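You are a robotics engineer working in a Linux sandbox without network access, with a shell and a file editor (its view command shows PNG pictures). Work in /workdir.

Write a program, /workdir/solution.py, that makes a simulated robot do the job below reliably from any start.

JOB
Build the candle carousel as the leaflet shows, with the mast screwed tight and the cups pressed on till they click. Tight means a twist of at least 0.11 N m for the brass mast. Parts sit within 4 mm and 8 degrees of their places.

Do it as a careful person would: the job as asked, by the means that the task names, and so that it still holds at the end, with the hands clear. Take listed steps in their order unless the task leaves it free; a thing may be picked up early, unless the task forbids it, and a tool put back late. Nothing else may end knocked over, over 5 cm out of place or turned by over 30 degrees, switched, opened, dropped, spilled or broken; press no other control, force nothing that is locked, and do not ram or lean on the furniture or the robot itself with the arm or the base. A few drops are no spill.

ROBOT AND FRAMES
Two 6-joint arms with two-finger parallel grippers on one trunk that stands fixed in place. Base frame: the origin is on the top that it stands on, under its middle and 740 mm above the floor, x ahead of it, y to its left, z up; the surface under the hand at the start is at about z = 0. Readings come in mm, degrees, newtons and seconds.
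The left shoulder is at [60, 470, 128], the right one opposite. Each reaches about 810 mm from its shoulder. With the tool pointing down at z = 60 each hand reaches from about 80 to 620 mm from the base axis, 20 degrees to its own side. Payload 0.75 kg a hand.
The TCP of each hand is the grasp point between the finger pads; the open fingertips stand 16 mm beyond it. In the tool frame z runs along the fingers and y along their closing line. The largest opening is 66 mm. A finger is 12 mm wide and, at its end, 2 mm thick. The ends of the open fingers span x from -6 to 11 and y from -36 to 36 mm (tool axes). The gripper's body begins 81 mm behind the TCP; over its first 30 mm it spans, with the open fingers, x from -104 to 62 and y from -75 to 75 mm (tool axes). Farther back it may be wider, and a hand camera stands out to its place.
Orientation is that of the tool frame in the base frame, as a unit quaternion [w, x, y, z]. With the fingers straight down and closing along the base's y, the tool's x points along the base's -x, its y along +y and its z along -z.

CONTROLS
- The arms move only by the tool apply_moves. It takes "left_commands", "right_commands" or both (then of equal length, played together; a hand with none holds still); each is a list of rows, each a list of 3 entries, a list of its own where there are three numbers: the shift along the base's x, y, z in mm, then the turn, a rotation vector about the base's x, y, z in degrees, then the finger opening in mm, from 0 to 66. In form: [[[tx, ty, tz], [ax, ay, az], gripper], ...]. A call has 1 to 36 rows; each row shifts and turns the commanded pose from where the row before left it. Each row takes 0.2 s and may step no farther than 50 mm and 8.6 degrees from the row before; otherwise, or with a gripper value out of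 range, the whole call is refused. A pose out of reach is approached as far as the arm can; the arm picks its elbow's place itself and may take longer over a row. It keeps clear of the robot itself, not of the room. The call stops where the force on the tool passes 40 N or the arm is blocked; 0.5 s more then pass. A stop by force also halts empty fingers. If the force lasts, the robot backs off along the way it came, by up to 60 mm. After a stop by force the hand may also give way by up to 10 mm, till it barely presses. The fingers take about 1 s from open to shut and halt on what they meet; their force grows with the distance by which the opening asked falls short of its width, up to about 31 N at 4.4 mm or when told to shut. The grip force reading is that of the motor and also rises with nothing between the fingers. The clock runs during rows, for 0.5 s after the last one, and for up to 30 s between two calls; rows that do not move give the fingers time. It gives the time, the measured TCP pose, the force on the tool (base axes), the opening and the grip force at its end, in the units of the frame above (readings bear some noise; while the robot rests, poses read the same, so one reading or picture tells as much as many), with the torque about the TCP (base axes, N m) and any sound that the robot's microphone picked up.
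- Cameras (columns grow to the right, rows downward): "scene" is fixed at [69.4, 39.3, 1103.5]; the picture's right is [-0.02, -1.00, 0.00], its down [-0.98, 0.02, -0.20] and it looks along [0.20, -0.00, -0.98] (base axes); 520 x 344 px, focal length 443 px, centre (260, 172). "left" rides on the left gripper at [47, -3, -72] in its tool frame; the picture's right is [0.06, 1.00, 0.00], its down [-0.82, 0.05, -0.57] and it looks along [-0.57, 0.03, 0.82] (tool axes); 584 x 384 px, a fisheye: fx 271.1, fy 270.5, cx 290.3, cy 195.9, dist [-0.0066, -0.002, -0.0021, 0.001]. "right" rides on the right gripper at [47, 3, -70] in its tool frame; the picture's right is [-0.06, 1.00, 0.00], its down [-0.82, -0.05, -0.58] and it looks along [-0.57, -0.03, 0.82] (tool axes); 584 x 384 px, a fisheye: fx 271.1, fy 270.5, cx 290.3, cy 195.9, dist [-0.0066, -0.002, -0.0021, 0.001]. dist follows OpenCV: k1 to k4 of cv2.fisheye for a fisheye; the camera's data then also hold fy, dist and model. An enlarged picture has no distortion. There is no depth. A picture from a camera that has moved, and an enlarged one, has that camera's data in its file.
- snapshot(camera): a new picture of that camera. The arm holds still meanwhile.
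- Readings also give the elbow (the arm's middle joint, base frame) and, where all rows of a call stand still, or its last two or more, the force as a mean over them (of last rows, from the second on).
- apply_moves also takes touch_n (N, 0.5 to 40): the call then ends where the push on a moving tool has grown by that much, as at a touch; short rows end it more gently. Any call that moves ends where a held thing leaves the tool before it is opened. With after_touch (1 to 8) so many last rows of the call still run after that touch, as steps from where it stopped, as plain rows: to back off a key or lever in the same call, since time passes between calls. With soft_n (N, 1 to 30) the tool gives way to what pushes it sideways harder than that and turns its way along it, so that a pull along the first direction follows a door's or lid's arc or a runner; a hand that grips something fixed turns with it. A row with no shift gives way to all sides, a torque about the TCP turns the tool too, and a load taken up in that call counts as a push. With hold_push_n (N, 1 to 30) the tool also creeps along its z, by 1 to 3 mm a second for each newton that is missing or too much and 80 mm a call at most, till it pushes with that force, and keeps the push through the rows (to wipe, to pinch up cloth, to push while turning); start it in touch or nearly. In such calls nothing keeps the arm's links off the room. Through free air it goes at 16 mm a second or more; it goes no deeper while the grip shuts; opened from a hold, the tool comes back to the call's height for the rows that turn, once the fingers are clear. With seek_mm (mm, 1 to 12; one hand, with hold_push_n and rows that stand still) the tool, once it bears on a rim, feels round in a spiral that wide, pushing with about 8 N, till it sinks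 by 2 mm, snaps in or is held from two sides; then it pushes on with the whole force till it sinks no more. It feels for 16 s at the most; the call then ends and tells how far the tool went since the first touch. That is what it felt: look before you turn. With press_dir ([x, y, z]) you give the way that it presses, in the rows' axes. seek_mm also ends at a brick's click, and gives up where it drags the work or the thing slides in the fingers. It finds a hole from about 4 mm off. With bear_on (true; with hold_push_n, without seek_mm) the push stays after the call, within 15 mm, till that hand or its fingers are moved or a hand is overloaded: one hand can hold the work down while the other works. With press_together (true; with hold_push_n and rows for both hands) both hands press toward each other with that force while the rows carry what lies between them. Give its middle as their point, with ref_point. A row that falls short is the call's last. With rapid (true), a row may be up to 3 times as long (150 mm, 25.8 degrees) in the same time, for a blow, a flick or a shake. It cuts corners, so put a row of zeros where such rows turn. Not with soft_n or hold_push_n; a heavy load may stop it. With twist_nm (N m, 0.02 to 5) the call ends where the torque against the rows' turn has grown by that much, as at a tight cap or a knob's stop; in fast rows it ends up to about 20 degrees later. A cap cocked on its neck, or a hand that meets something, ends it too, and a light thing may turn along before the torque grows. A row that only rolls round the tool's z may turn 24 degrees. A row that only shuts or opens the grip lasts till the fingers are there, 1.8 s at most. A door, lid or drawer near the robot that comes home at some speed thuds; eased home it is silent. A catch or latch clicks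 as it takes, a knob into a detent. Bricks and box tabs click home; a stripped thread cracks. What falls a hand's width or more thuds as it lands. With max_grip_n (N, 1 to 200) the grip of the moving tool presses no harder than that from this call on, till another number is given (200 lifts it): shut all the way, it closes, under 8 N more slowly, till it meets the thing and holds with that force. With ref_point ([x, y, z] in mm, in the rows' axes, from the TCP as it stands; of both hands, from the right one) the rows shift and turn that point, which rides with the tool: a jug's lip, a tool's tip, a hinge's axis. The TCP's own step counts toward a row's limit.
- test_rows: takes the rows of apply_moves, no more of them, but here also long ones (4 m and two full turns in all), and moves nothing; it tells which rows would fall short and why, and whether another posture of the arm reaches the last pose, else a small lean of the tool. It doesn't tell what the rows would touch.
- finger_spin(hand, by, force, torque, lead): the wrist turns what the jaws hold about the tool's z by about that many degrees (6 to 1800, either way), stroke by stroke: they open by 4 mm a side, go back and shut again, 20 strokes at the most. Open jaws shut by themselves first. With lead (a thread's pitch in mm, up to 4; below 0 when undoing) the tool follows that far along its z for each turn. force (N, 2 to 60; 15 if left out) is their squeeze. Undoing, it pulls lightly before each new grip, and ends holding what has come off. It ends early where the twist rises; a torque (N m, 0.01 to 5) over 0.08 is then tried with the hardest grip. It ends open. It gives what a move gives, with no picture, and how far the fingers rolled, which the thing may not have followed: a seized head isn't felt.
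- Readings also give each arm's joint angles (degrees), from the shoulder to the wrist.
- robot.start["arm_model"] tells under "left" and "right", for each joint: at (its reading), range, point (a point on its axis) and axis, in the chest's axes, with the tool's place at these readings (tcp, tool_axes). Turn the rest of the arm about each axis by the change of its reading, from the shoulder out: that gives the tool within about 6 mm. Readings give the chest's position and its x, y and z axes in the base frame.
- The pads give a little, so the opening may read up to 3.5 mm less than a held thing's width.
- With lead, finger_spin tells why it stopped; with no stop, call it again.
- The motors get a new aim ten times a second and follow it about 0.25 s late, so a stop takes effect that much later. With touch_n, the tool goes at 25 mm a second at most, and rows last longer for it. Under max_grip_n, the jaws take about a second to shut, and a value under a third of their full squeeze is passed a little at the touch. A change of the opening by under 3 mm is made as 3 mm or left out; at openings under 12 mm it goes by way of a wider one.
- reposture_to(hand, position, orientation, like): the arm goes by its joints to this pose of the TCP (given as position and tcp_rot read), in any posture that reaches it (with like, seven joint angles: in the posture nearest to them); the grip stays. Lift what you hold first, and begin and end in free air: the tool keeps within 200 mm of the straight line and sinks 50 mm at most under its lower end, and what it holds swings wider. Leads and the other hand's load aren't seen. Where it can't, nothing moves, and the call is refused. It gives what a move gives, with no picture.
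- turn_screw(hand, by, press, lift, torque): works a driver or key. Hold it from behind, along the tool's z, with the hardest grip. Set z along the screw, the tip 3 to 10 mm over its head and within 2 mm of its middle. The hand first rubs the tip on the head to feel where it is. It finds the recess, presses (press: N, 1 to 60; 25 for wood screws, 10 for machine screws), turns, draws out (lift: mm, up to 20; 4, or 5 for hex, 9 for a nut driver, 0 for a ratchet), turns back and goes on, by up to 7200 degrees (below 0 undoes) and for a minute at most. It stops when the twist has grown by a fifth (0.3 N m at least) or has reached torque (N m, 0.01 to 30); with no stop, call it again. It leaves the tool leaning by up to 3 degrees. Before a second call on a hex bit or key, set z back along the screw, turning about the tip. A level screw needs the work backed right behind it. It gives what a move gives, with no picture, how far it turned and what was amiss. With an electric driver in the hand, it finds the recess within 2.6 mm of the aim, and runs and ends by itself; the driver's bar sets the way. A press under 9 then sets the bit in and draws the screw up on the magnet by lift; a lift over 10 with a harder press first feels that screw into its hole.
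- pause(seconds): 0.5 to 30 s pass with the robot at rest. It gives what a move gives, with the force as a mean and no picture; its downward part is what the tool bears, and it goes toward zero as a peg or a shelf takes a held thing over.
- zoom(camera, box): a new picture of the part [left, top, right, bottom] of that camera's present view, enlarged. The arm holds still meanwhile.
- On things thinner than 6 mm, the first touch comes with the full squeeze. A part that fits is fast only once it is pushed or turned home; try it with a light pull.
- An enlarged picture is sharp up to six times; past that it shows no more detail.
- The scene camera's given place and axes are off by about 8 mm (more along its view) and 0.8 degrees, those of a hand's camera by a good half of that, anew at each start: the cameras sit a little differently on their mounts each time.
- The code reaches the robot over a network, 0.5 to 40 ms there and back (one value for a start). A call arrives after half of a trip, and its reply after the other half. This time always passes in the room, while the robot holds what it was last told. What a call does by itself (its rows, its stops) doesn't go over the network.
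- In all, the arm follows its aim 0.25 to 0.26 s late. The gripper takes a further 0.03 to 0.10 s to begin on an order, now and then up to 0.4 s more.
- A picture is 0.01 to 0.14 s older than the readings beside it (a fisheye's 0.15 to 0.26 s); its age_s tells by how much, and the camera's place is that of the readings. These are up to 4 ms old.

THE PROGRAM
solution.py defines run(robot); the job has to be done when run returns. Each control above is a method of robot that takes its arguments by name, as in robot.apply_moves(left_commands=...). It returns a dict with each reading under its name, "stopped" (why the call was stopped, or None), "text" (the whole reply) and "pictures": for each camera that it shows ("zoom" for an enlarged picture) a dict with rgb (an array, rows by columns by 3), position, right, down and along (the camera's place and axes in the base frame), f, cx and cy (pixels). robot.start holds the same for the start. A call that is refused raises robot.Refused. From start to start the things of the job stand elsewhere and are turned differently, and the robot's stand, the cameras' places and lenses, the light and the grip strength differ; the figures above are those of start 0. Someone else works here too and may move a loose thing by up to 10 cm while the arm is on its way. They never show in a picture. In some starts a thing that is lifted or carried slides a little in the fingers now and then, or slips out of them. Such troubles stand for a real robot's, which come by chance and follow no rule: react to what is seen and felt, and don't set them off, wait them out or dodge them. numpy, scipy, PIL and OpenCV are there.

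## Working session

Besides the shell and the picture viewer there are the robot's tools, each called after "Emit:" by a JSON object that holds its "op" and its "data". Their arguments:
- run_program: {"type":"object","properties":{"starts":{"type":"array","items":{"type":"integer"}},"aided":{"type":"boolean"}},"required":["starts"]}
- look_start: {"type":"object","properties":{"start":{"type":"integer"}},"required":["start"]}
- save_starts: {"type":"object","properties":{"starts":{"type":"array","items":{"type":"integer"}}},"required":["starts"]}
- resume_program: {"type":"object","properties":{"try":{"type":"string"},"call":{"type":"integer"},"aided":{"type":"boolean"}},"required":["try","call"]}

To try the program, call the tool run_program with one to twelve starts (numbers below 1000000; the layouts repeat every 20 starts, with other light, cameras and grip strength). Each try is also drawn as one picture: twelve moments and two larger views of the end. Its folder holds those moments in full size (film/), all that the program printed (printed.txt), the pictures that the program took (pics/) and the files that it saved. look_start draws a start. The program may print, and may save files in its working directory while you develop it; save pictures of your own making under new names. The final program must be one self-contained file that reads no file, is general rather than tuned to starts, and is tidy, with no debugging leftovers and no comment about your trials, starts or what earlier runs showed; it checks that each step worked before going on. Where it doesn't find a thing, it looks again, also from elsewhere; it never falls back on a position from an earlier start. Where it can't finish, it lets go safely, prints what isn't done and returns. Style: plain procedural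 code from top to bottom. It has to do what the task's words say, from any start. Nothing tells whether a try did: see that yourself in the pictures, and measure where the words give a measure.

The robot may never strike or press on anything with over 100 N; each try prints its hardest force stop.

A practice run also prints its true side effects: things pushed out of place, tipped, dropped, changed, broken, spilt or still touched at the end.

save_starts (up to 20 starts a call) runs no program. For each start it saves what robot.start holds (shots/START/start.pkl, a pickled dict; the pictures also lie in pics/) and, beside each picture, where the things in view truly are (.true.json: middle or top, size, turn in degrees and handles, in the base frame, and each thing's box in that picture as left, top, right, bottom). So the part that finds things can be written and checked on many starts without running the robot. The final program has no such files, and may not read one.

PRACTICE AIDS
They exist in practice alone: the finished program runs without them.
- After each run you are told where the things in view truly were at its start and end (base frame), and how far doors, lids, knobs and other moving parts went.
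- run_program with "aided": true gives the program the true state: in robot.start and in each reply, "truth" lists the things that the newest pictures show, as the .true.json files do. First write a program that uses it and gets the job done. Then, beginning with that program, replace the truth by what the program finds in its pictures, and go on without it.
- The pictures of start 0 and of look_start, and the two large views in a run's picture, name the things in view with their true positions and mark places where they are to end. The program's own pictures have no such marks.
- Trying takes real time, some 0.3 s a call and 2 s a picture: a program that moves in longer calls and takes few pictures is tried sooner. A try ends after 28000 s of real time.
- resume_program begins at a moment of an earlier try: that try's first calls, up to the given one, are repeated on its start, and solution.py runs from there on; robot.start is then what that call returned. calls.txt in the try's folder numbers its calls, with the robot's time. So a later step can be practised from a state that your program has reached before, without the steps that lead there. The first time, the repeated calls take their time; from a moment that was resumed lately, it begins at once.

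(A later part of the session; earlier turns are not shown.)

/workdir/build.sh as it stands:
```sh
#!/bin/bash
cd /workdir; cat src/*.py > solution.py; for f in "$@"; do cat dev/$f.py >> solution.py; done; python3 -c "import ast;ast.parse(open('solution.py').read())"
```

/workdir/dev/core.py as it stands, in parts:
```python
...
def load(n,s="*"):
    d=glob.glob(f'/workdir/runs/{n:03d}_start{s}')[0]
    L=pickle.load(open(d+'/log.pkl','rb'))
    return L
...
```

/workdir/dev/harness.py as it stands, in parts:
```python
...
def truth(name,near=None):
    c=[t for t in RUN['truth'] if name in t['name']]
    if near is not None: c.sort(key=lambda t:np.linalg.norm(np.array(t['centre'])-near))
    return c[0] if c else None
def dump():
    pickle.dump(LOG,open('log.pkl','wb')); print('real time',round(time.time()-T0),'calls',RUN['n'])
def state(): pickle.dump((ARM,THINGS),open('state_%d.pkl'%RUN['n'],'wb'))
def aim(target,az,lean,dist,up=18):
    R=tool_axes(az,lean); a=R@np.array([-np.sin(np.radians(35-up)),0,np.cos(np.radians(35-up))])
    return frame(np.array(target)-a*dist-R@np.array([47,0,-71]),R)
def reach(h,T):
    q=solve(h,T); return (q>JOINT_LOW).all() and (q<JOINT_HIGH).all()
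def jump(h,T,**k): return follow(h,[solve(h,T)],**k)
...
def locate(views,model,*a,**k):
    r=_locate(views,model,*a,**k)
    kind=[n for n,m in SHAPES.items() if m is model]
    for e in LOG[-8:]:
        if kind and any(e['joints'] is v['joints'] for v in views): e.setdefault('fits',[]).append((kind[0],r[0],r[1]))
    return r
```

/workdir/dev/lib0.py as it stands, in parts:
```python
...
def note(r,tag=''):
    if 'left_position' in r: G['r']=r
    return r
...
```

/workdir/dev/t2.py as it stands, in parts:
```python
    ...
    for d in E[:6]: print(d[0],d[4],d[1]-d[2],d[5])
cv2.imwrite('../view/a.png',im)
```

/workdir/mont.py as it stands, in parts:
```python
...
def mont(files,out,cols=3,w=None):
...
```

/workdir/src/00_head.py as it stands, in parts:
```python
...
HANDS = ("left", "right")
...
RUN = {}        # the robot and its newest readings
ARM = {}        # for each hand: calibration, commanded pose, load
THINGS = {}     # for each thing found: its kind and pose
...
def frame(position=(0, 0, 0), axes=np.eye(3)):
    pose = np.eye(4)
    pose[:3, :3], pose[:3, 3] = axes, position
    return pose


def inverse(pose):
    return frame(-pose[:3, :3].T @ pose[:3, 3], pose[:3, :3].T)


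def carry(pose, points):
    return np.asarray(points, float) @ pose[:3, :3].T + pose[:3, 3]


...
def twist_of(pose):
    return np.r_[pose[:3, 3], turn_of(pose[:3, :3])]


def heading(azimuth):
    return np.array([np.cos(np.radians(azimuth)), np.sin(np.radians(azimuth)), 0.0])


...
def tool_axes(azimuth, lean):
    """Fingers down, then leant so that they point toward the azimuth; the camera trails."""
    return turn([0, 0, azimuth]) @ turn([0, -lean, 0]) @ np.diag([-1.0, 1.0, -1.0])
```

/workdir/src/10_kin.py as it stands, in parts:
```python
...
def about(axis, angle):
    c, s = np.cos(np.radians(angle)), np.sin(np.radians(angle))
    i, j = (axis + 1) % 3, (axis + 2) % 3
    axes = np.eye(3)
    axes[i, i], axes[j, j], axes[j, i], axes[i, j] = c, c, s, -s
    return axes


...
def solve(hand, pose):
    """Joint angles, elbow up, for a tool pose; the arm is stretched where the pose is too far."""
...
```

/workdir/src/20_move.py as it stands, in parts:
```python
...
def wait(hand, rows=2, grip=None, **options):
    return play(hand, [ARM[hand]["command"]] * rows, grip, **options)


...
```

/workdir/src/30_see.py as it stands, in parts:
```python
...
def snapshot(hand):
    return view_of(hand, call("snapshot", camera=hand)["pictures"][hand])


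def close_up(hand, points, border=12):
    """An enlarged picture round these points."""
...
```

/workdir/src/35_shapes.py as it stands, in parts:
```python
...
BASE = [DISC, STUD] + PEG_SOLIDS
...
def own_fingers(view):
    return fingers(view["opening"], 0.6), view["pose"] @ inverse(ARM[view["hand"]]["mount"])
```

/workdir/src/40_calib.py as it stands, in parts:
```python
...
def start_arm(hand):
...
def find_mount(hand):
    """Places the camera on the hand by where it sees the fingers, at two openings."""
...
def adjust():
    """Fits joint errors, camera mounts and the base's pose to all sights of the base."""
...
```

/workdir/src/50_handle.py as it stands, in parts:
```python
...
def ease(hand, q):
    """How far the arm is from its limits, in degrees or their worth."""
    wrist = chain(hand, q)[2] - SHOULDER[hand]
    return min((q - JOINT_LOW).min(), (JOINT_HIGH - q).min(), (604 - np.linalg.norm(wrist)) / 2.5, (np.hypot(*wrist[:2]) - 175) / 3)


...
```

```bash
cd /workdir; cat dev/core.py dev/v.py dev/t.py mont.py; ls shots/0 shots/0/pics; ls runs; python3 -c "
import json;d=json.load(open('shots/0/pics/000_scene.true.json'));print(json.dumps(d)[:3000])"
```

```text
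import glob,pickle,sys
sys.path.insert(0,'/workdir')
from mont import mont
exec(''.join(open(f).read() for f in sorted(glob.glob('/workdir/src/*.py'))))
np.set_printoptions(suppress=True,precision=2,linewidth=200)
def load(n,s="*"):
    d=glob.glob(f'/workdir/runs/{n:03d}_start{s}')[0]
    L=pickle.load(open(d+'/log.pkl','rb'))
    return L
def use(v):
    ARM.setdefault(v['hand'],{})['mount']=v['mount']
    return dict(v,image=v['image'].astype(np.float32))
def draw(v,model,pose,screens=(),scale=1.0,im=None,color=None):
    if im is None: im=cv2.resize(np.ascontiguousarray(v['image'][:,:,::-1]).astype(np.uint8),None,fx=scale,fy=scale,interpolation=cv2.INTER_CUBIC)
    p,t,w=outline(v,model,pose,screens)
    if len(p):
        px,n=pixel_normals(v,pose,p,t); off,st=nearest_edges(v,px,n,1.5)
        for u,o,s in zip(px,off,st): cv2.circle(im,tuple(np.round(((u+.5)*scale-.5)*8).astype(int)),8,color or ((0,255,0) if abs(o)<0.9 and s>0.02 else (255,255,0)),-1,cv2.LINE_AA,3)
    return im
def raw(v,model,pose):
    eye=carry(inverse(pose),v['pose'][:3,3])
    parts=[turned_outline(s,eye,1.0) if 'profile' in s else (s['points'],s['tangents'],np.ones(len(s['points']))) for s in model]
    return eye,[np.concatenate(c) for c in zip(*parts)]
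def fitshape(views,shape,par,free,pose,spreads=(10,8,6,4,3,2,2,1.5,1.5),own=None,leeway=(0.6,0.6,0.6,0.3,0.3,0.3),common=(5,5,5,0.01,0.01,0.01),screens=lambda v:[own_fingers(v)]):
    par=dict(par); own=own or [pose.copy() for v in views]; n=len(views); k=len(free)
    for sp in spreads:
        H=np.zeros((k+6*n+6,)*2); g=np.zeros(k+6*n+6); model=shape(par); tot=[]
        for i,(v,P) in enumerate(zip(views,own)):
            v=use(v)
            eye,(p,t,w)=raw(v,model,P)
            keep=in_picture(v,project(v,carry(P,p)))&~hides(model,p,eye)
            for s,pl in screens(v): keep&=~hides(s,carry(inverse(pl)@P,p),carry(inverse(pl),v['pose'][:3,3]))
            px,nn=pixel_normals(v,P,p[keep],t[keep]); off,st=nearest_edges(v,px,nn,sp); J=np.zeros((len(px),len(g)))
            for j,f in enumerate(free):
                for e in (1e-3,-1e-3,1e-5):
                    p2=raw(v,shape({**par,f:par[f]+e}),P)[1][0]
                    if len(p2)==len(p): J[:,j]=((project(v,carry(P,p2[keep]))-px)*nn).sum(1)/e; break
            for j in range(6): J[:,k+6*i+j]=((project(v,carry(P@twist(np.eye(6)[j]*.01),p[keep]))-px)*nn).sum(1)/.01
            ww=w[keep]*np.minimum(st/.04,1)/(1+(off/(0.7*sp))**2)**2
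            H+=J.T@(ww[:,None]*J); g+=J.T@(ww*off); tot.append(np.mean((abs(off)<.9)&(st>.02)))
            d=twist_of(inverse(pose)@P); A=np.zeros((6,len(g))); A[:,k+6*i:k+6*i+6]=np.eye(6); A[:,-6:]=-np.eye(6); S=9/np.square(leeway)
            H+=A.T@(S[:,None]*A); g-=A.T@(S*d)
        H[range(k),range(k)]+=sp**2*2; H[range(-6,0),range(-6,0)]+=9/np.square(common)
        x=np.linalg.solve(H,g)
        for j,f in enumerate(free): par[f]+=x[j]
        own=[P@twist(x[k+6*i:k+6*i+6]) for i,P in enumerate(own)]; pose=pose@twist(x[-6:])
    print({a:round(float(b),2) for a,b in par.items()}); print('pose',twist_of(pose),'sup',np.round(tot,2))
    for P in own: print('   ',twist_of(inverse(pose)@P))
    return par,pose,own,[draw(use(v),shape(par),P,screens(use(v))) for v,P in zip(views,own)]
from core import *
def vw(run,start,idx,out='a',cols=4,w=480,names=None):
    L=load(run,start); ims=[]
    for i in idx:
        if i>=len(L): break
        v=use(L[i]); nxt=L[min(i+1,len(L)-1)]
        im=np.ascontiguousarray(L[i]['image'][:,:,::-1])
        for name,pose,sup in L[i].get('fits',[]):
            im=draw(v,SHAPES[name.split()[0]],pose,[own_fingers(v)],im=im); cv2.putText(im,'%s %.2f'%(name,sup),(5,575-28*[f[0] for f in L[i]['fits']].index(name)),0,.9,(255,255,0),2)
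        cv2.putText(im,'%d n%d %s'%(i,v['n'],v['tag']),(5,28),0,.9,(255,255,0),2); ims.append(im)
    mont(ims,'../view/%s.png'%out,cols,w); print(len(L))
if __name__=='__main__':
    vw(int(sys.argv[1]),sys.argv[2],eval(sys.argv[3]),cols=int(sys.argv[4]) if len(sys.argv)>4 else 4,w=int(sys.argv[5]) if len(sys.argv)>5 else 440)
from core import *
import time,re
L=open('../view/truth.txt').read()
def scene(n):
    blk=re.split(r'\n(?=\d+\n)','\n'+L)[n+1]; THINGS.clear(); c={}
    for l in blk.split('\n')[1:]:
        m=re.match(r'\s+(.*?) (\[.*?\]) (\[.*?\]) (\S+) (\S+) (\[.*\])',l)
        if not m: continue
        nm,ce,ft=m[1],eval(m[2]),eval(m[6])
        for key,kind in {'mast':'mast','cup':'cup','chime':'candle','fan':'fan','star':'star','iron':'base'}.items():
            if key in nm:
                c[kind]=c.get(kind,0)+1
                THINGS[kind if kind not in('cup','candle') else '%s %d'%(kind,c[kind])]={'kind':kind,'pose':frame([*ce[:2],max(ft[0],0)])}
    THINGS['rack']={'kind':'rack','pose':moved(THINGS['base']['pose'],[70,-200,0])}
    THINGS['block']={'kind':'block','pose':moved(THINGS['base']['pose'],[-90,240,0])}
    RUN['read']={}
    for h,s in (('left',1),('right',-1)):
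        ARM[h]={'errors':np.zeros(8),'load':None}
        P=frame([330,s*560,300],tool_axes(0,0)); x,y,z,w=Rotation.from_matrix(P[:3,:3]).as_quat()
        RUN['read'][h+'_position']=P[:3,3]; RUN['read'][h+'_tcp_rot']=[w,x,y,z]; RUN['read'][h+'_gripper_width']=66
def tab(t): return '   '.join(h[0]+': '+' '.join('%3d/%4d'%(max(t[h,l][0],-9),t[h,l][1]) for l in LEANS) for h in HANDS)
if __name__=='__main__':
  for n in eval(sys.argv[1]):
    scene(n); B=THINGS['base']['pose']; print(n,B[:3,3]); t0=time.time()
    seq=[('mast',[0,0,14.4],['base'],['base'])]+[('cup %d'%(k+1),PEGS[k]+13*UP,[],['base']) for k in range(3)]+[('candle %d'%(k+1),PEGS[k]+25*UP,[],[]) for k in range(3)]+[('fan',[0,0,142],[],['mast']),('star',[0,0,168],[],[])]
    for name,seat,w1,w2 in seq:
        az=AZIMUTHS if name!='star' else (-90,90)
        print('  %-9s pick '%name,tab(best_grips(name,THINGS[name]['pose'],w1,az)))
        S=B@frame(seat)
        print('  %-9s place'%name,tab(best_grips(name,S,w2,az))); THINGS[name]['pose']=S
    print(time.time()-t0)
import sys,cv2,numpy as np
def mont(files,out,cols=3,w=None):
    ims=[cv2.imread(f) if isinstance(f,str) else f for f in files]
    if w: ims=[cv2.resize(i,(w,int(i.shape[0]*w/i.shape[1])),interpolation=cv2.INTER_AREA if i.shape[1]>w else cv2.INTER_CUBIC) for i in ims]
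    H=max(i.shape[0] for i in ims);W=max(i.shape[1] for i in ims)
    rows=(len(ims)+cols-1)//cols
    o=np.zeros((H*rows,W*cols,3),np.uint8)
    for k,i in enumerate(ims):
        i=i.copy()
        if isinstance(files[k],str): cv2.putText(i,files[k].split('/')[-1][:-4],(3,14),0,0.5,(255,255,0),1)
        o[k//cols*H:k//cols*H+i.shape[0],k%cols*W:k%cols*W+i.shape[1]]=i
    cv2.imwrite(out,o)
if __name__=='__main__':
    mont(sys.argv[4:],sys.argv[1],int(sys.argv[2]),int(sys.argv[3]) or None)
shots/0:
pics
start.pkl

shots/0/pics:
000_left.json
000_left.png
000_left.true.json
000_right.json
000_right.png
000_right.true.json
000_scene.json
000_scene.png
000_scene.true.json
002_start0
003_start5
004_start5
005_start0
006_start8
007_start12
007_start17
008_start12
009_start12
010_start12
011_start12
012_start12
013_start12
014_start12
015_start12
016_start12
017_start12
018_start12
019_start12
020_start12
021_start12
022_start12
023_start12
024_start12
025_start12
026_start12
027_start12
{"time_s": 0.0, "things": [{"name": "chime candle", "centre": [425.0, -190.0, 53.0], "size": [13.0, 12.0, 75.0], "yaw": -90.0, "tilt": 0, "foot_top_z": [15.0, 90.0], "box": [343, 97, 353, 109]}, {"name": "chime candle", "centre": [425.0, -240.0, 53.0], "size": [13.0, 12.0, 75.0], "yaw": -90.0, "tilt": 0, "foot_top_z": [15.0, 90.0], "box": [363, 96, 374, 108]}, {"name": "chime candle", "centre": [425.0, -290.0, 53.0], "size": [13.0, 12.0, 75.0], "yaw": -90.0, "tilt": 0, "foot_top_z": [15.0, 90.0], "box": [383, 95, 395, 108]}, {"name": "brass fan wheel", "centre": [425.0, 257.0, 29.0], "size": [122.0, 122.0, 40.0], "yaw": -99.0, "tilt": 0, "foot_top_z": [9.0, 49.0], "box": [143, 92, 193, 139]}, {"name": "red star", "centre": [265.0, 200.0, 43.0], "size": [46.0, 10.0, 60.0], "yaw": -90.0, "tilt":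 0, "foot_top_z": [13.0, 73.0], "box": [180, 171, 199, 178]}, {"name": "brass mast", "centre": [295.0, 95.0, 84.0], "size": [24.0, 24.0, 150.0], "yaw": -90.0, "tilt": 0, "foot_top_z": [9.0, 159.0], "box": [227, 149, 239, 169]}, {"name": "brass candle cup", "centre": [293.0, -251.0, 24.0], "size": [38.0, 38.0, 29.0], "yaw": 38.0, "tilt": 0, "foot_top_z": [9.0, 38.0], "box": [366, 151, 381, 166]}, {"name": "brass candle cup", "centre": [169.0, -201.0, 19.0], "size": [38.0, 38.0, 29.0], "yaw": 97.0, "tilt": 19, "foot_top_z": [-2.0, 40.0], "box": [349, 201, 365, 216]}, {"name": "brass candle cup", "centre": [355.0, -396.0, 24.0], "size": [38.0, 38.0, 29.0], "yaw": 152.0, "tilt": 0, "foot_top_z": [9.0, 38.0], "box": [421, 125, 437, 139]}, {"name": "red iron base", "centre": [355.0, -40.0, 21.0], "size": [150.0, 150.0, 24.0], "yaw": -90.0, "tilt": 0, "foot_top_z": [9.0, 33.0], "box": [257, 109, 317, 168]}]}
```

View /workdir/runs/027_start12/film.png

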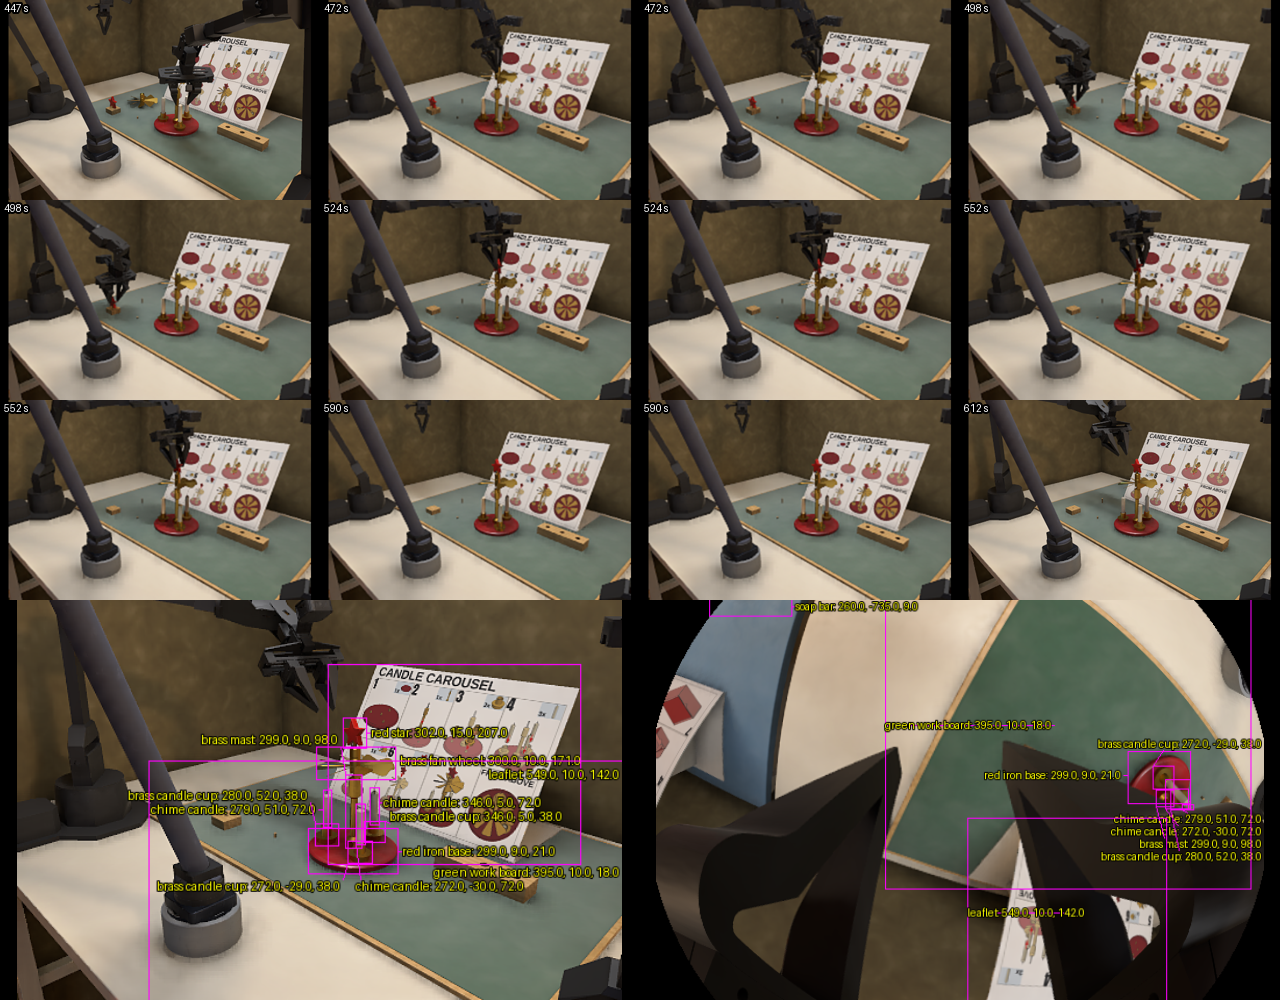

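```bash
cd /workdir; python3 - <<'E'
from mont import mont
import cv2
ims=[]
for s in range(20):
    i=cv2.imread(f'shots/{s}/pics/000_scene.png'); cv2.putText(i,str(s),(5,25),0,.9,(255,255,0),2); ims.append(i)
mont(ims,'view/a.png',4,440)
ims=[]
for s in range(12):
  for h in ('left','right'):
    i=cv2.imread(f'shots/{s}/pics/000_{h}.png'); cv2.putText(i,str(s)+h[0],(5,25),0,.9,(255,255,0),2); ims.append(i)
mont(ims,'view/b.png',4,440)
import pickle
for s in range(20):
    d=pickle.load(open(f'shots/{s}/start.pkl','rb')); p=d['pictures']['scene']
    print(s,p['position'],p['along'],round(p['f']),p['rgb'].shape,d['left_position'],d['right_position'],d['chest position'] if 'chest position' in d else '')
E
```

```text
0 [  69.4   39.3 1103.5] [ 0.1954 -0.0042 -0.9807] 443 (344, 520, 3) [394.9, 469.9, 203.4] [267.1, -353.6, 312.2] [0.1, -0.0, 128.1]
1 [ -456.4 -1348.1   830.7] [ 0.4462  0.794  -0.413 ] 473 (344, 520, 3) [288.4, 1.1, 222.2] [333.7, -251.1, 254.9] [0.1, -0.1, 128.0]
2 [-215.8 -572.3  432.5] [ 0.6182  0.6979 -0.3617] 456 (344, 520, 3) [320.6, 148.1, 248.8] [331.9, -118.7, 223.6] [0.0, 0.1, 127.8]
3 [ -246.2 -1054.7   475.2] [ 0.441   0.8579 -0.2636] 473 (344, 520, 3) [339.5, 93.1, 223.0] [339.3, -243.8, 254.5] [-0.1, 0.1, 128.0]
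4 [  18.4  170.6 1014.6] [ 0.2449 -0.082  -0.9661] 356 (344, 520, 3) [327.5, 130.8, 246.7] [339.0, -95.8, 223.4] [0.2, -0.1, 127.9]
5 [  48.9 -770.5  423.6] [ 0.3455  0.8601 -0.3752] 473 (344, 520, 3) [348.4, 54.3, 222.7] [279.3, -215.9, 299.2] [0.1, -0.1, 128.0]
6 [-79.4  17.5 654.4] [ 0.6129  0.133  -0.7789] 248 (344, 520, 3) [329.0, 126.4, 251.8] [266.8, -109.4, 275.7] [-0.0, -0.1, 127.9]
7 [-367.9 -475.4  528.9] [ 0.6943  0.5613 -0.4504] 473 (344, 520, 3) [349.9, 46.3, 222.7] [286.6, -206.0, 303.9] [-0.1, -0.1, 128.0]
8 [-317.7 -535.5  313.5] [ 0.687   0.7031 -0.1834] 473 (344, 520, 3) [334.3, 110.6, 223.2] [315.5, -157.6, 224.3] [-0.1, 0.0, 128.0]
9 [ 47.6 155.5 984.6] [ 0.1798 -0.1608 -0.9705] 313 (344, 520, 3) [350.2, 41.8, 222.3] [327.8, -258.7, 225.2] [-0.0, 0.1, 128.1]
10 [ -24.9  192.8 1000.4] [ 0.3194 -0.1192 -0.9401] 385 (344, 520, 3) [339.4, 95.9, 223.5] [264.4, -115.4, 281.7] [-0.0, -0.2, 128.1]
11 [-291.6  514.1  471.8] [ 0.6788 -0.6199 -0.3937] 473 (344, 520, 3) [339.8, 95.5, 247.0] [330.3, -255.5, 249.8] [0.1, 0.1, 128.1]
12 [-308.3 -518.8  424.3] [ 0.6482  0.6736 -0.3551] 458 (344, 520, 3) [344.2, 76.8, 222.7] [357.9, -214.0, 224.8] [-0.1, -0.1, 128.0]
13 [  53.3 -817.7  408.7] [ 0.139   0.9243 -0.3556] 463 (344, 520, 3) [288.1, 10.8, 222.5] [339.7, -362.5, 300.4] [-0.1, 0.1, 128.1]
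14 [  78.8 -746.9  403.6] [ 0.3129  0.8885 -0.3357] 446 (344, 520, 3) [341.2, 87.7, 223.0] [383.6, -281.0, 224.2] [0.1, -0.1, 128.2]
15 [-331.3 -914.8  523.4] [ 0.4722  0.8198 -0.3238] 473 (344, 520, 3) [277.9, 74.6, 268.5] [316.3, -156.2, 224.2] [-0.1, -0.2, 127.9]
16 [-136.1  173.9  996.4] [ 0.3615 -0.1985 -0.911 ] 380 (344, 520, 3) [346.0, 65.8, 222.7] [324.8, -261.8, 225.1] [-0.0, 0.1, 127.9]
17 [ -894.3 -2306.1   916.3] [ 0.4077  0.8688 -0.2811] 473 (344, 520, 3) [334.2, 111.1, 223.0] [314.8, -159.1, 224.5] [-0.0, -0.1, 128.1]
18 [  81.5 -711.5  402.2] [ 0.2103  0.9245 -0.318 ] 473 (344, 520, 3) [316.0, 156.3, 224.5] [317.5, -152.9, 224.3] [-0.0, 0.0, 128.1]
19 [-301.8 -542.7  446.8] [ 0.7535  0.5587 -0.3465] 473 (344, 520, 3) [335.5, 107.1, 223.2] [395.9, -266.6, 224.5] [-0.2, 0.2, 128.0]
```

View /workdir/view/a.png

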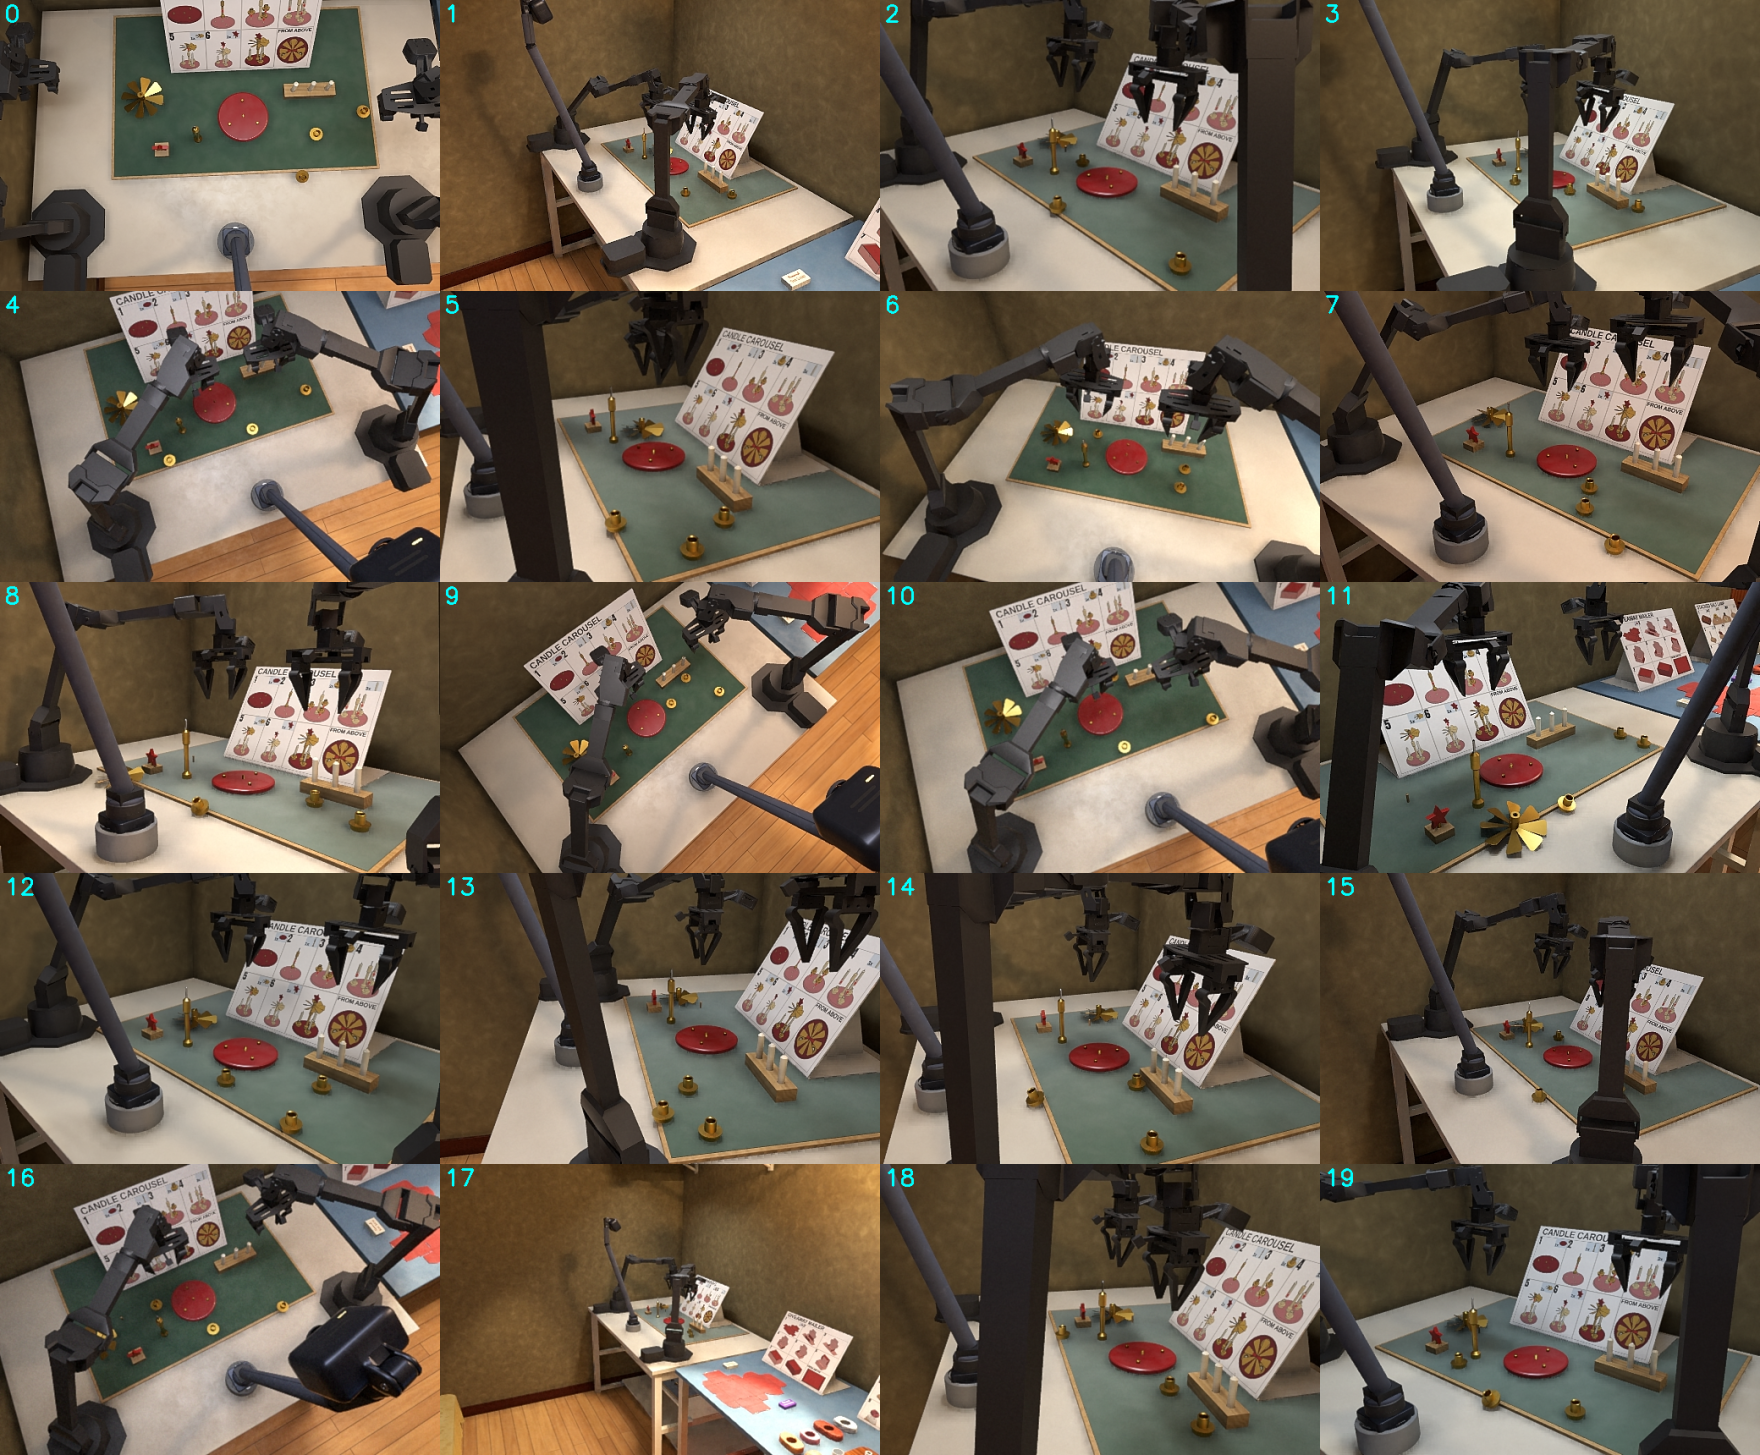

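View /workdir/view/b.png

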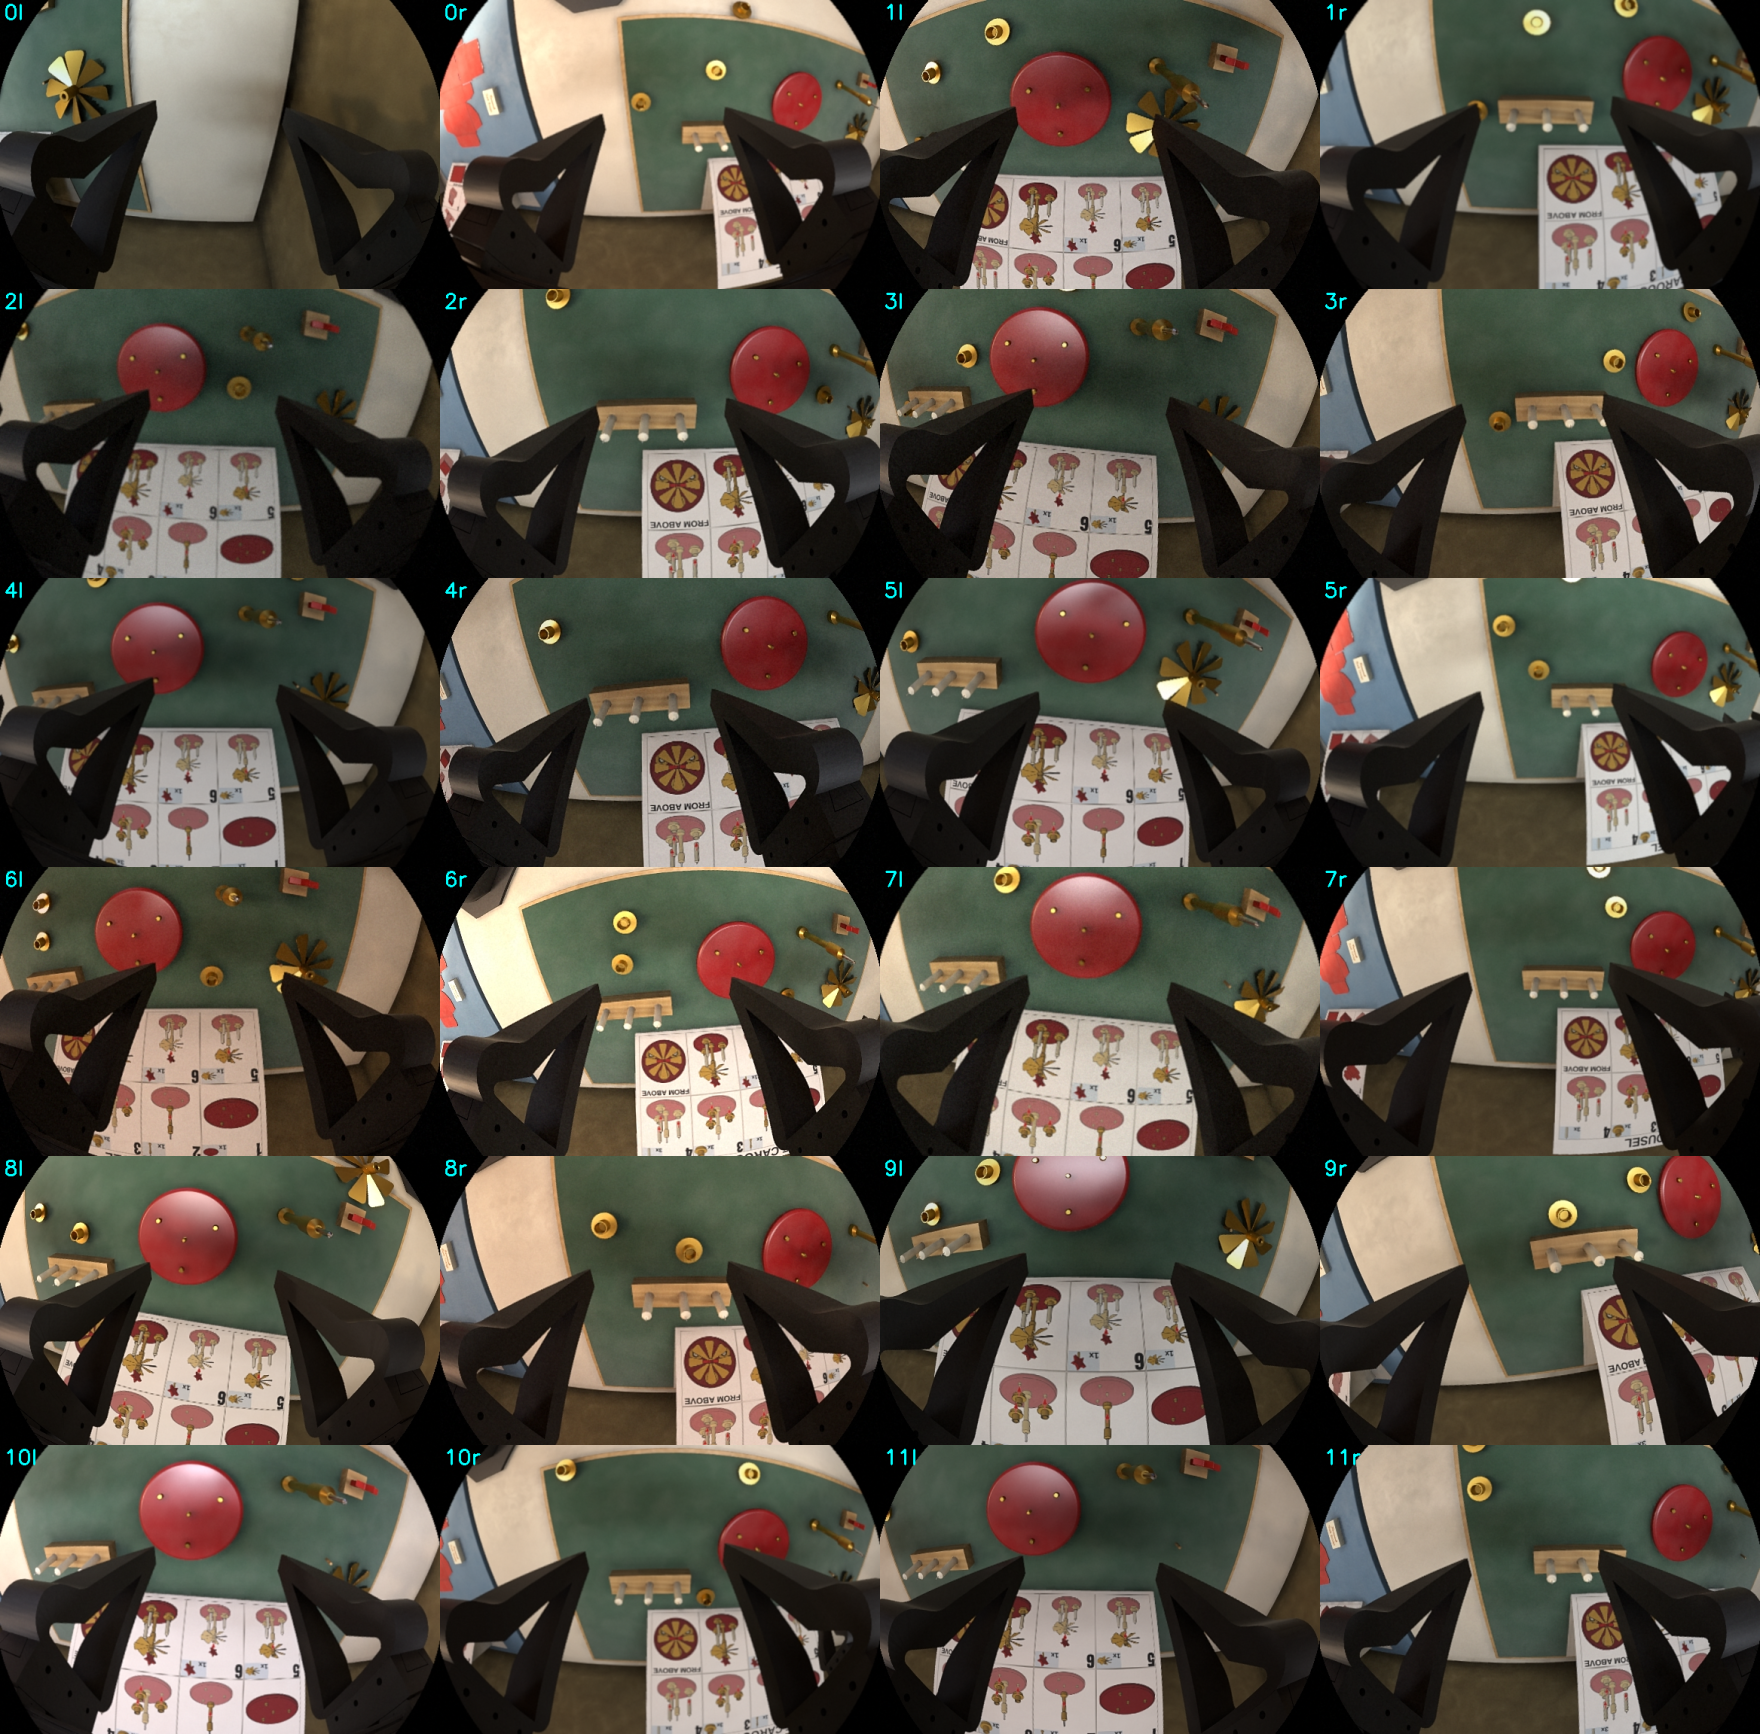

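```bash
cd /workdir; cat > dev/x.py <<'E'
def run(robot):
    RUN.update(robot=robot,read=robot.start,truth=robot.start.get('truth'))
    for h in HANDS: start_arm(h)
    B=np.array(truth('base')['centre'])-[0,0,12]; THINGS['base']={'kind':'base','pose':frame(B)}
    park={'left':frame([280,360,300],tool_axes(-70,25)),'right':frame([280,-360,300],tool_axes(70,25))}
    for h in HANDS: jump(h,park[h])
    for h,s in (('left',-1),('right',1)):
        RUN['tag']='fing'; print(h,find_mount(h),ARM[h]['mount'][:3,3]); RUN['tag']='lookout'; snapshot(h)
        for i,(az,lean,d) in enumerate(((55,15,290),(-10,10,290),(5,30,330),(115,15,290),(80,30,340),(55,0,280),(140,-10,290))):
            T=aim(B+[0,0,13],az*s,lean,d); RUN['tag']='base'
            if not reach(h,T): print('skip',az,lean); continue
            jump(h,T); wait(h,1)
            P=THINGS['base']['pose']
            v=close_up(h,carry(P,[80*heading(a)+[0,0,10] for a in range(0,360,30)]),30 if len(ARM[h]['sights'])<2 else 10)
            pose,sup=locate([v],BASE,[P@frame((0,0,z),about(2,a)) for a in(0,-4,4) for z in (0,-10,10)],40,(P,P,[20,20,20,4,4,5]),[own_fingers(v)])
            if sup>0.5: ARM[h]['sights'].append((v['joints'],inverse(v['pose'])@pose))
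            print(h,az,lean,'sup %.2f'%sup,twist_of(inverse(P)@pose),'rms %.2f'%adjust())
        RUN['tag']='survey'
        for (x,y),az,lean in (((190,70),40,0),((390,90),20,5),((390,290),0,10),((200,300),60,0),((280,130),85,25),((300,300),-30,5)):
            T=aim([x,-s*y,10],az*s,lean,370)
            if not reach(h,T): print('skip',x,y,solve(h,T)); continue
            jump(h,T); wait(h,1); snapshot(h)
        jump(h,park[h])
    print(twist_of(THINGS['base']['pose']),B)
    for h in HANDS: print(ARM[h]['errors'],twist_of(ARM[h]['mount']@inverse(ARM[h]['given mount'])),twist_of(ARM[h]['mount']@inverse(ARM[h]['finger mount'])))
    state(); dump()
E
./build.sh harness x; cd dev; python3 - <<'E'
from core import *
exec(open('harness.py').read())
for h,s in (('left',-1),):
    print(solve(h,frame([280,360,300],tool_axes(-70,25))))
    for (x,y),az,lean in (((190,70),40,0),((390,90),20,5),((390,290),0,10),((200,300),60,0),((280,130),85,25),((300,300),-30,5)):
        T=aim([x,-s*y,10],az*s,lean,370); q=solve(h,T); print(T[:3,3],q,ease(h,q))
E
```

```text
[ -9.09 -30.3  107.99 -21.67  89.57  58.62]
[143.14 109.32 292.83] [-77.02   3.5   73.2    0.   103.31 -37.02] 15.692843802434354
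[309.57 119.28 286.42] [-55.93  13.19  61.49   2.99 101.25 -35.24] 17.7452633161721
[280.64 290.   277.91] [-44.07 -18.46 100.16   6.94  91.07 -43.51] 27.92345765555075
[169.41 352.98 292.83] [-46.92 -35.85 109.08   0.   106.76  13.08] -4.933171657993938
[264.75 304.31 240.48] [-22.43 -27.73 117.67 -22.48  78.82  64.79] 12.847474623709436
[225.87 257.2  286.42] [-55.76 -16.44  96.27   5.06  99.76 -84.88] 19.243071607121394
```

```bash
cd /workdir; sed -i 's/((200,300),60,0)/((200,270),30,-5)/' dev/x.py; ./build.sh harness x
```

```text
(no output)
```

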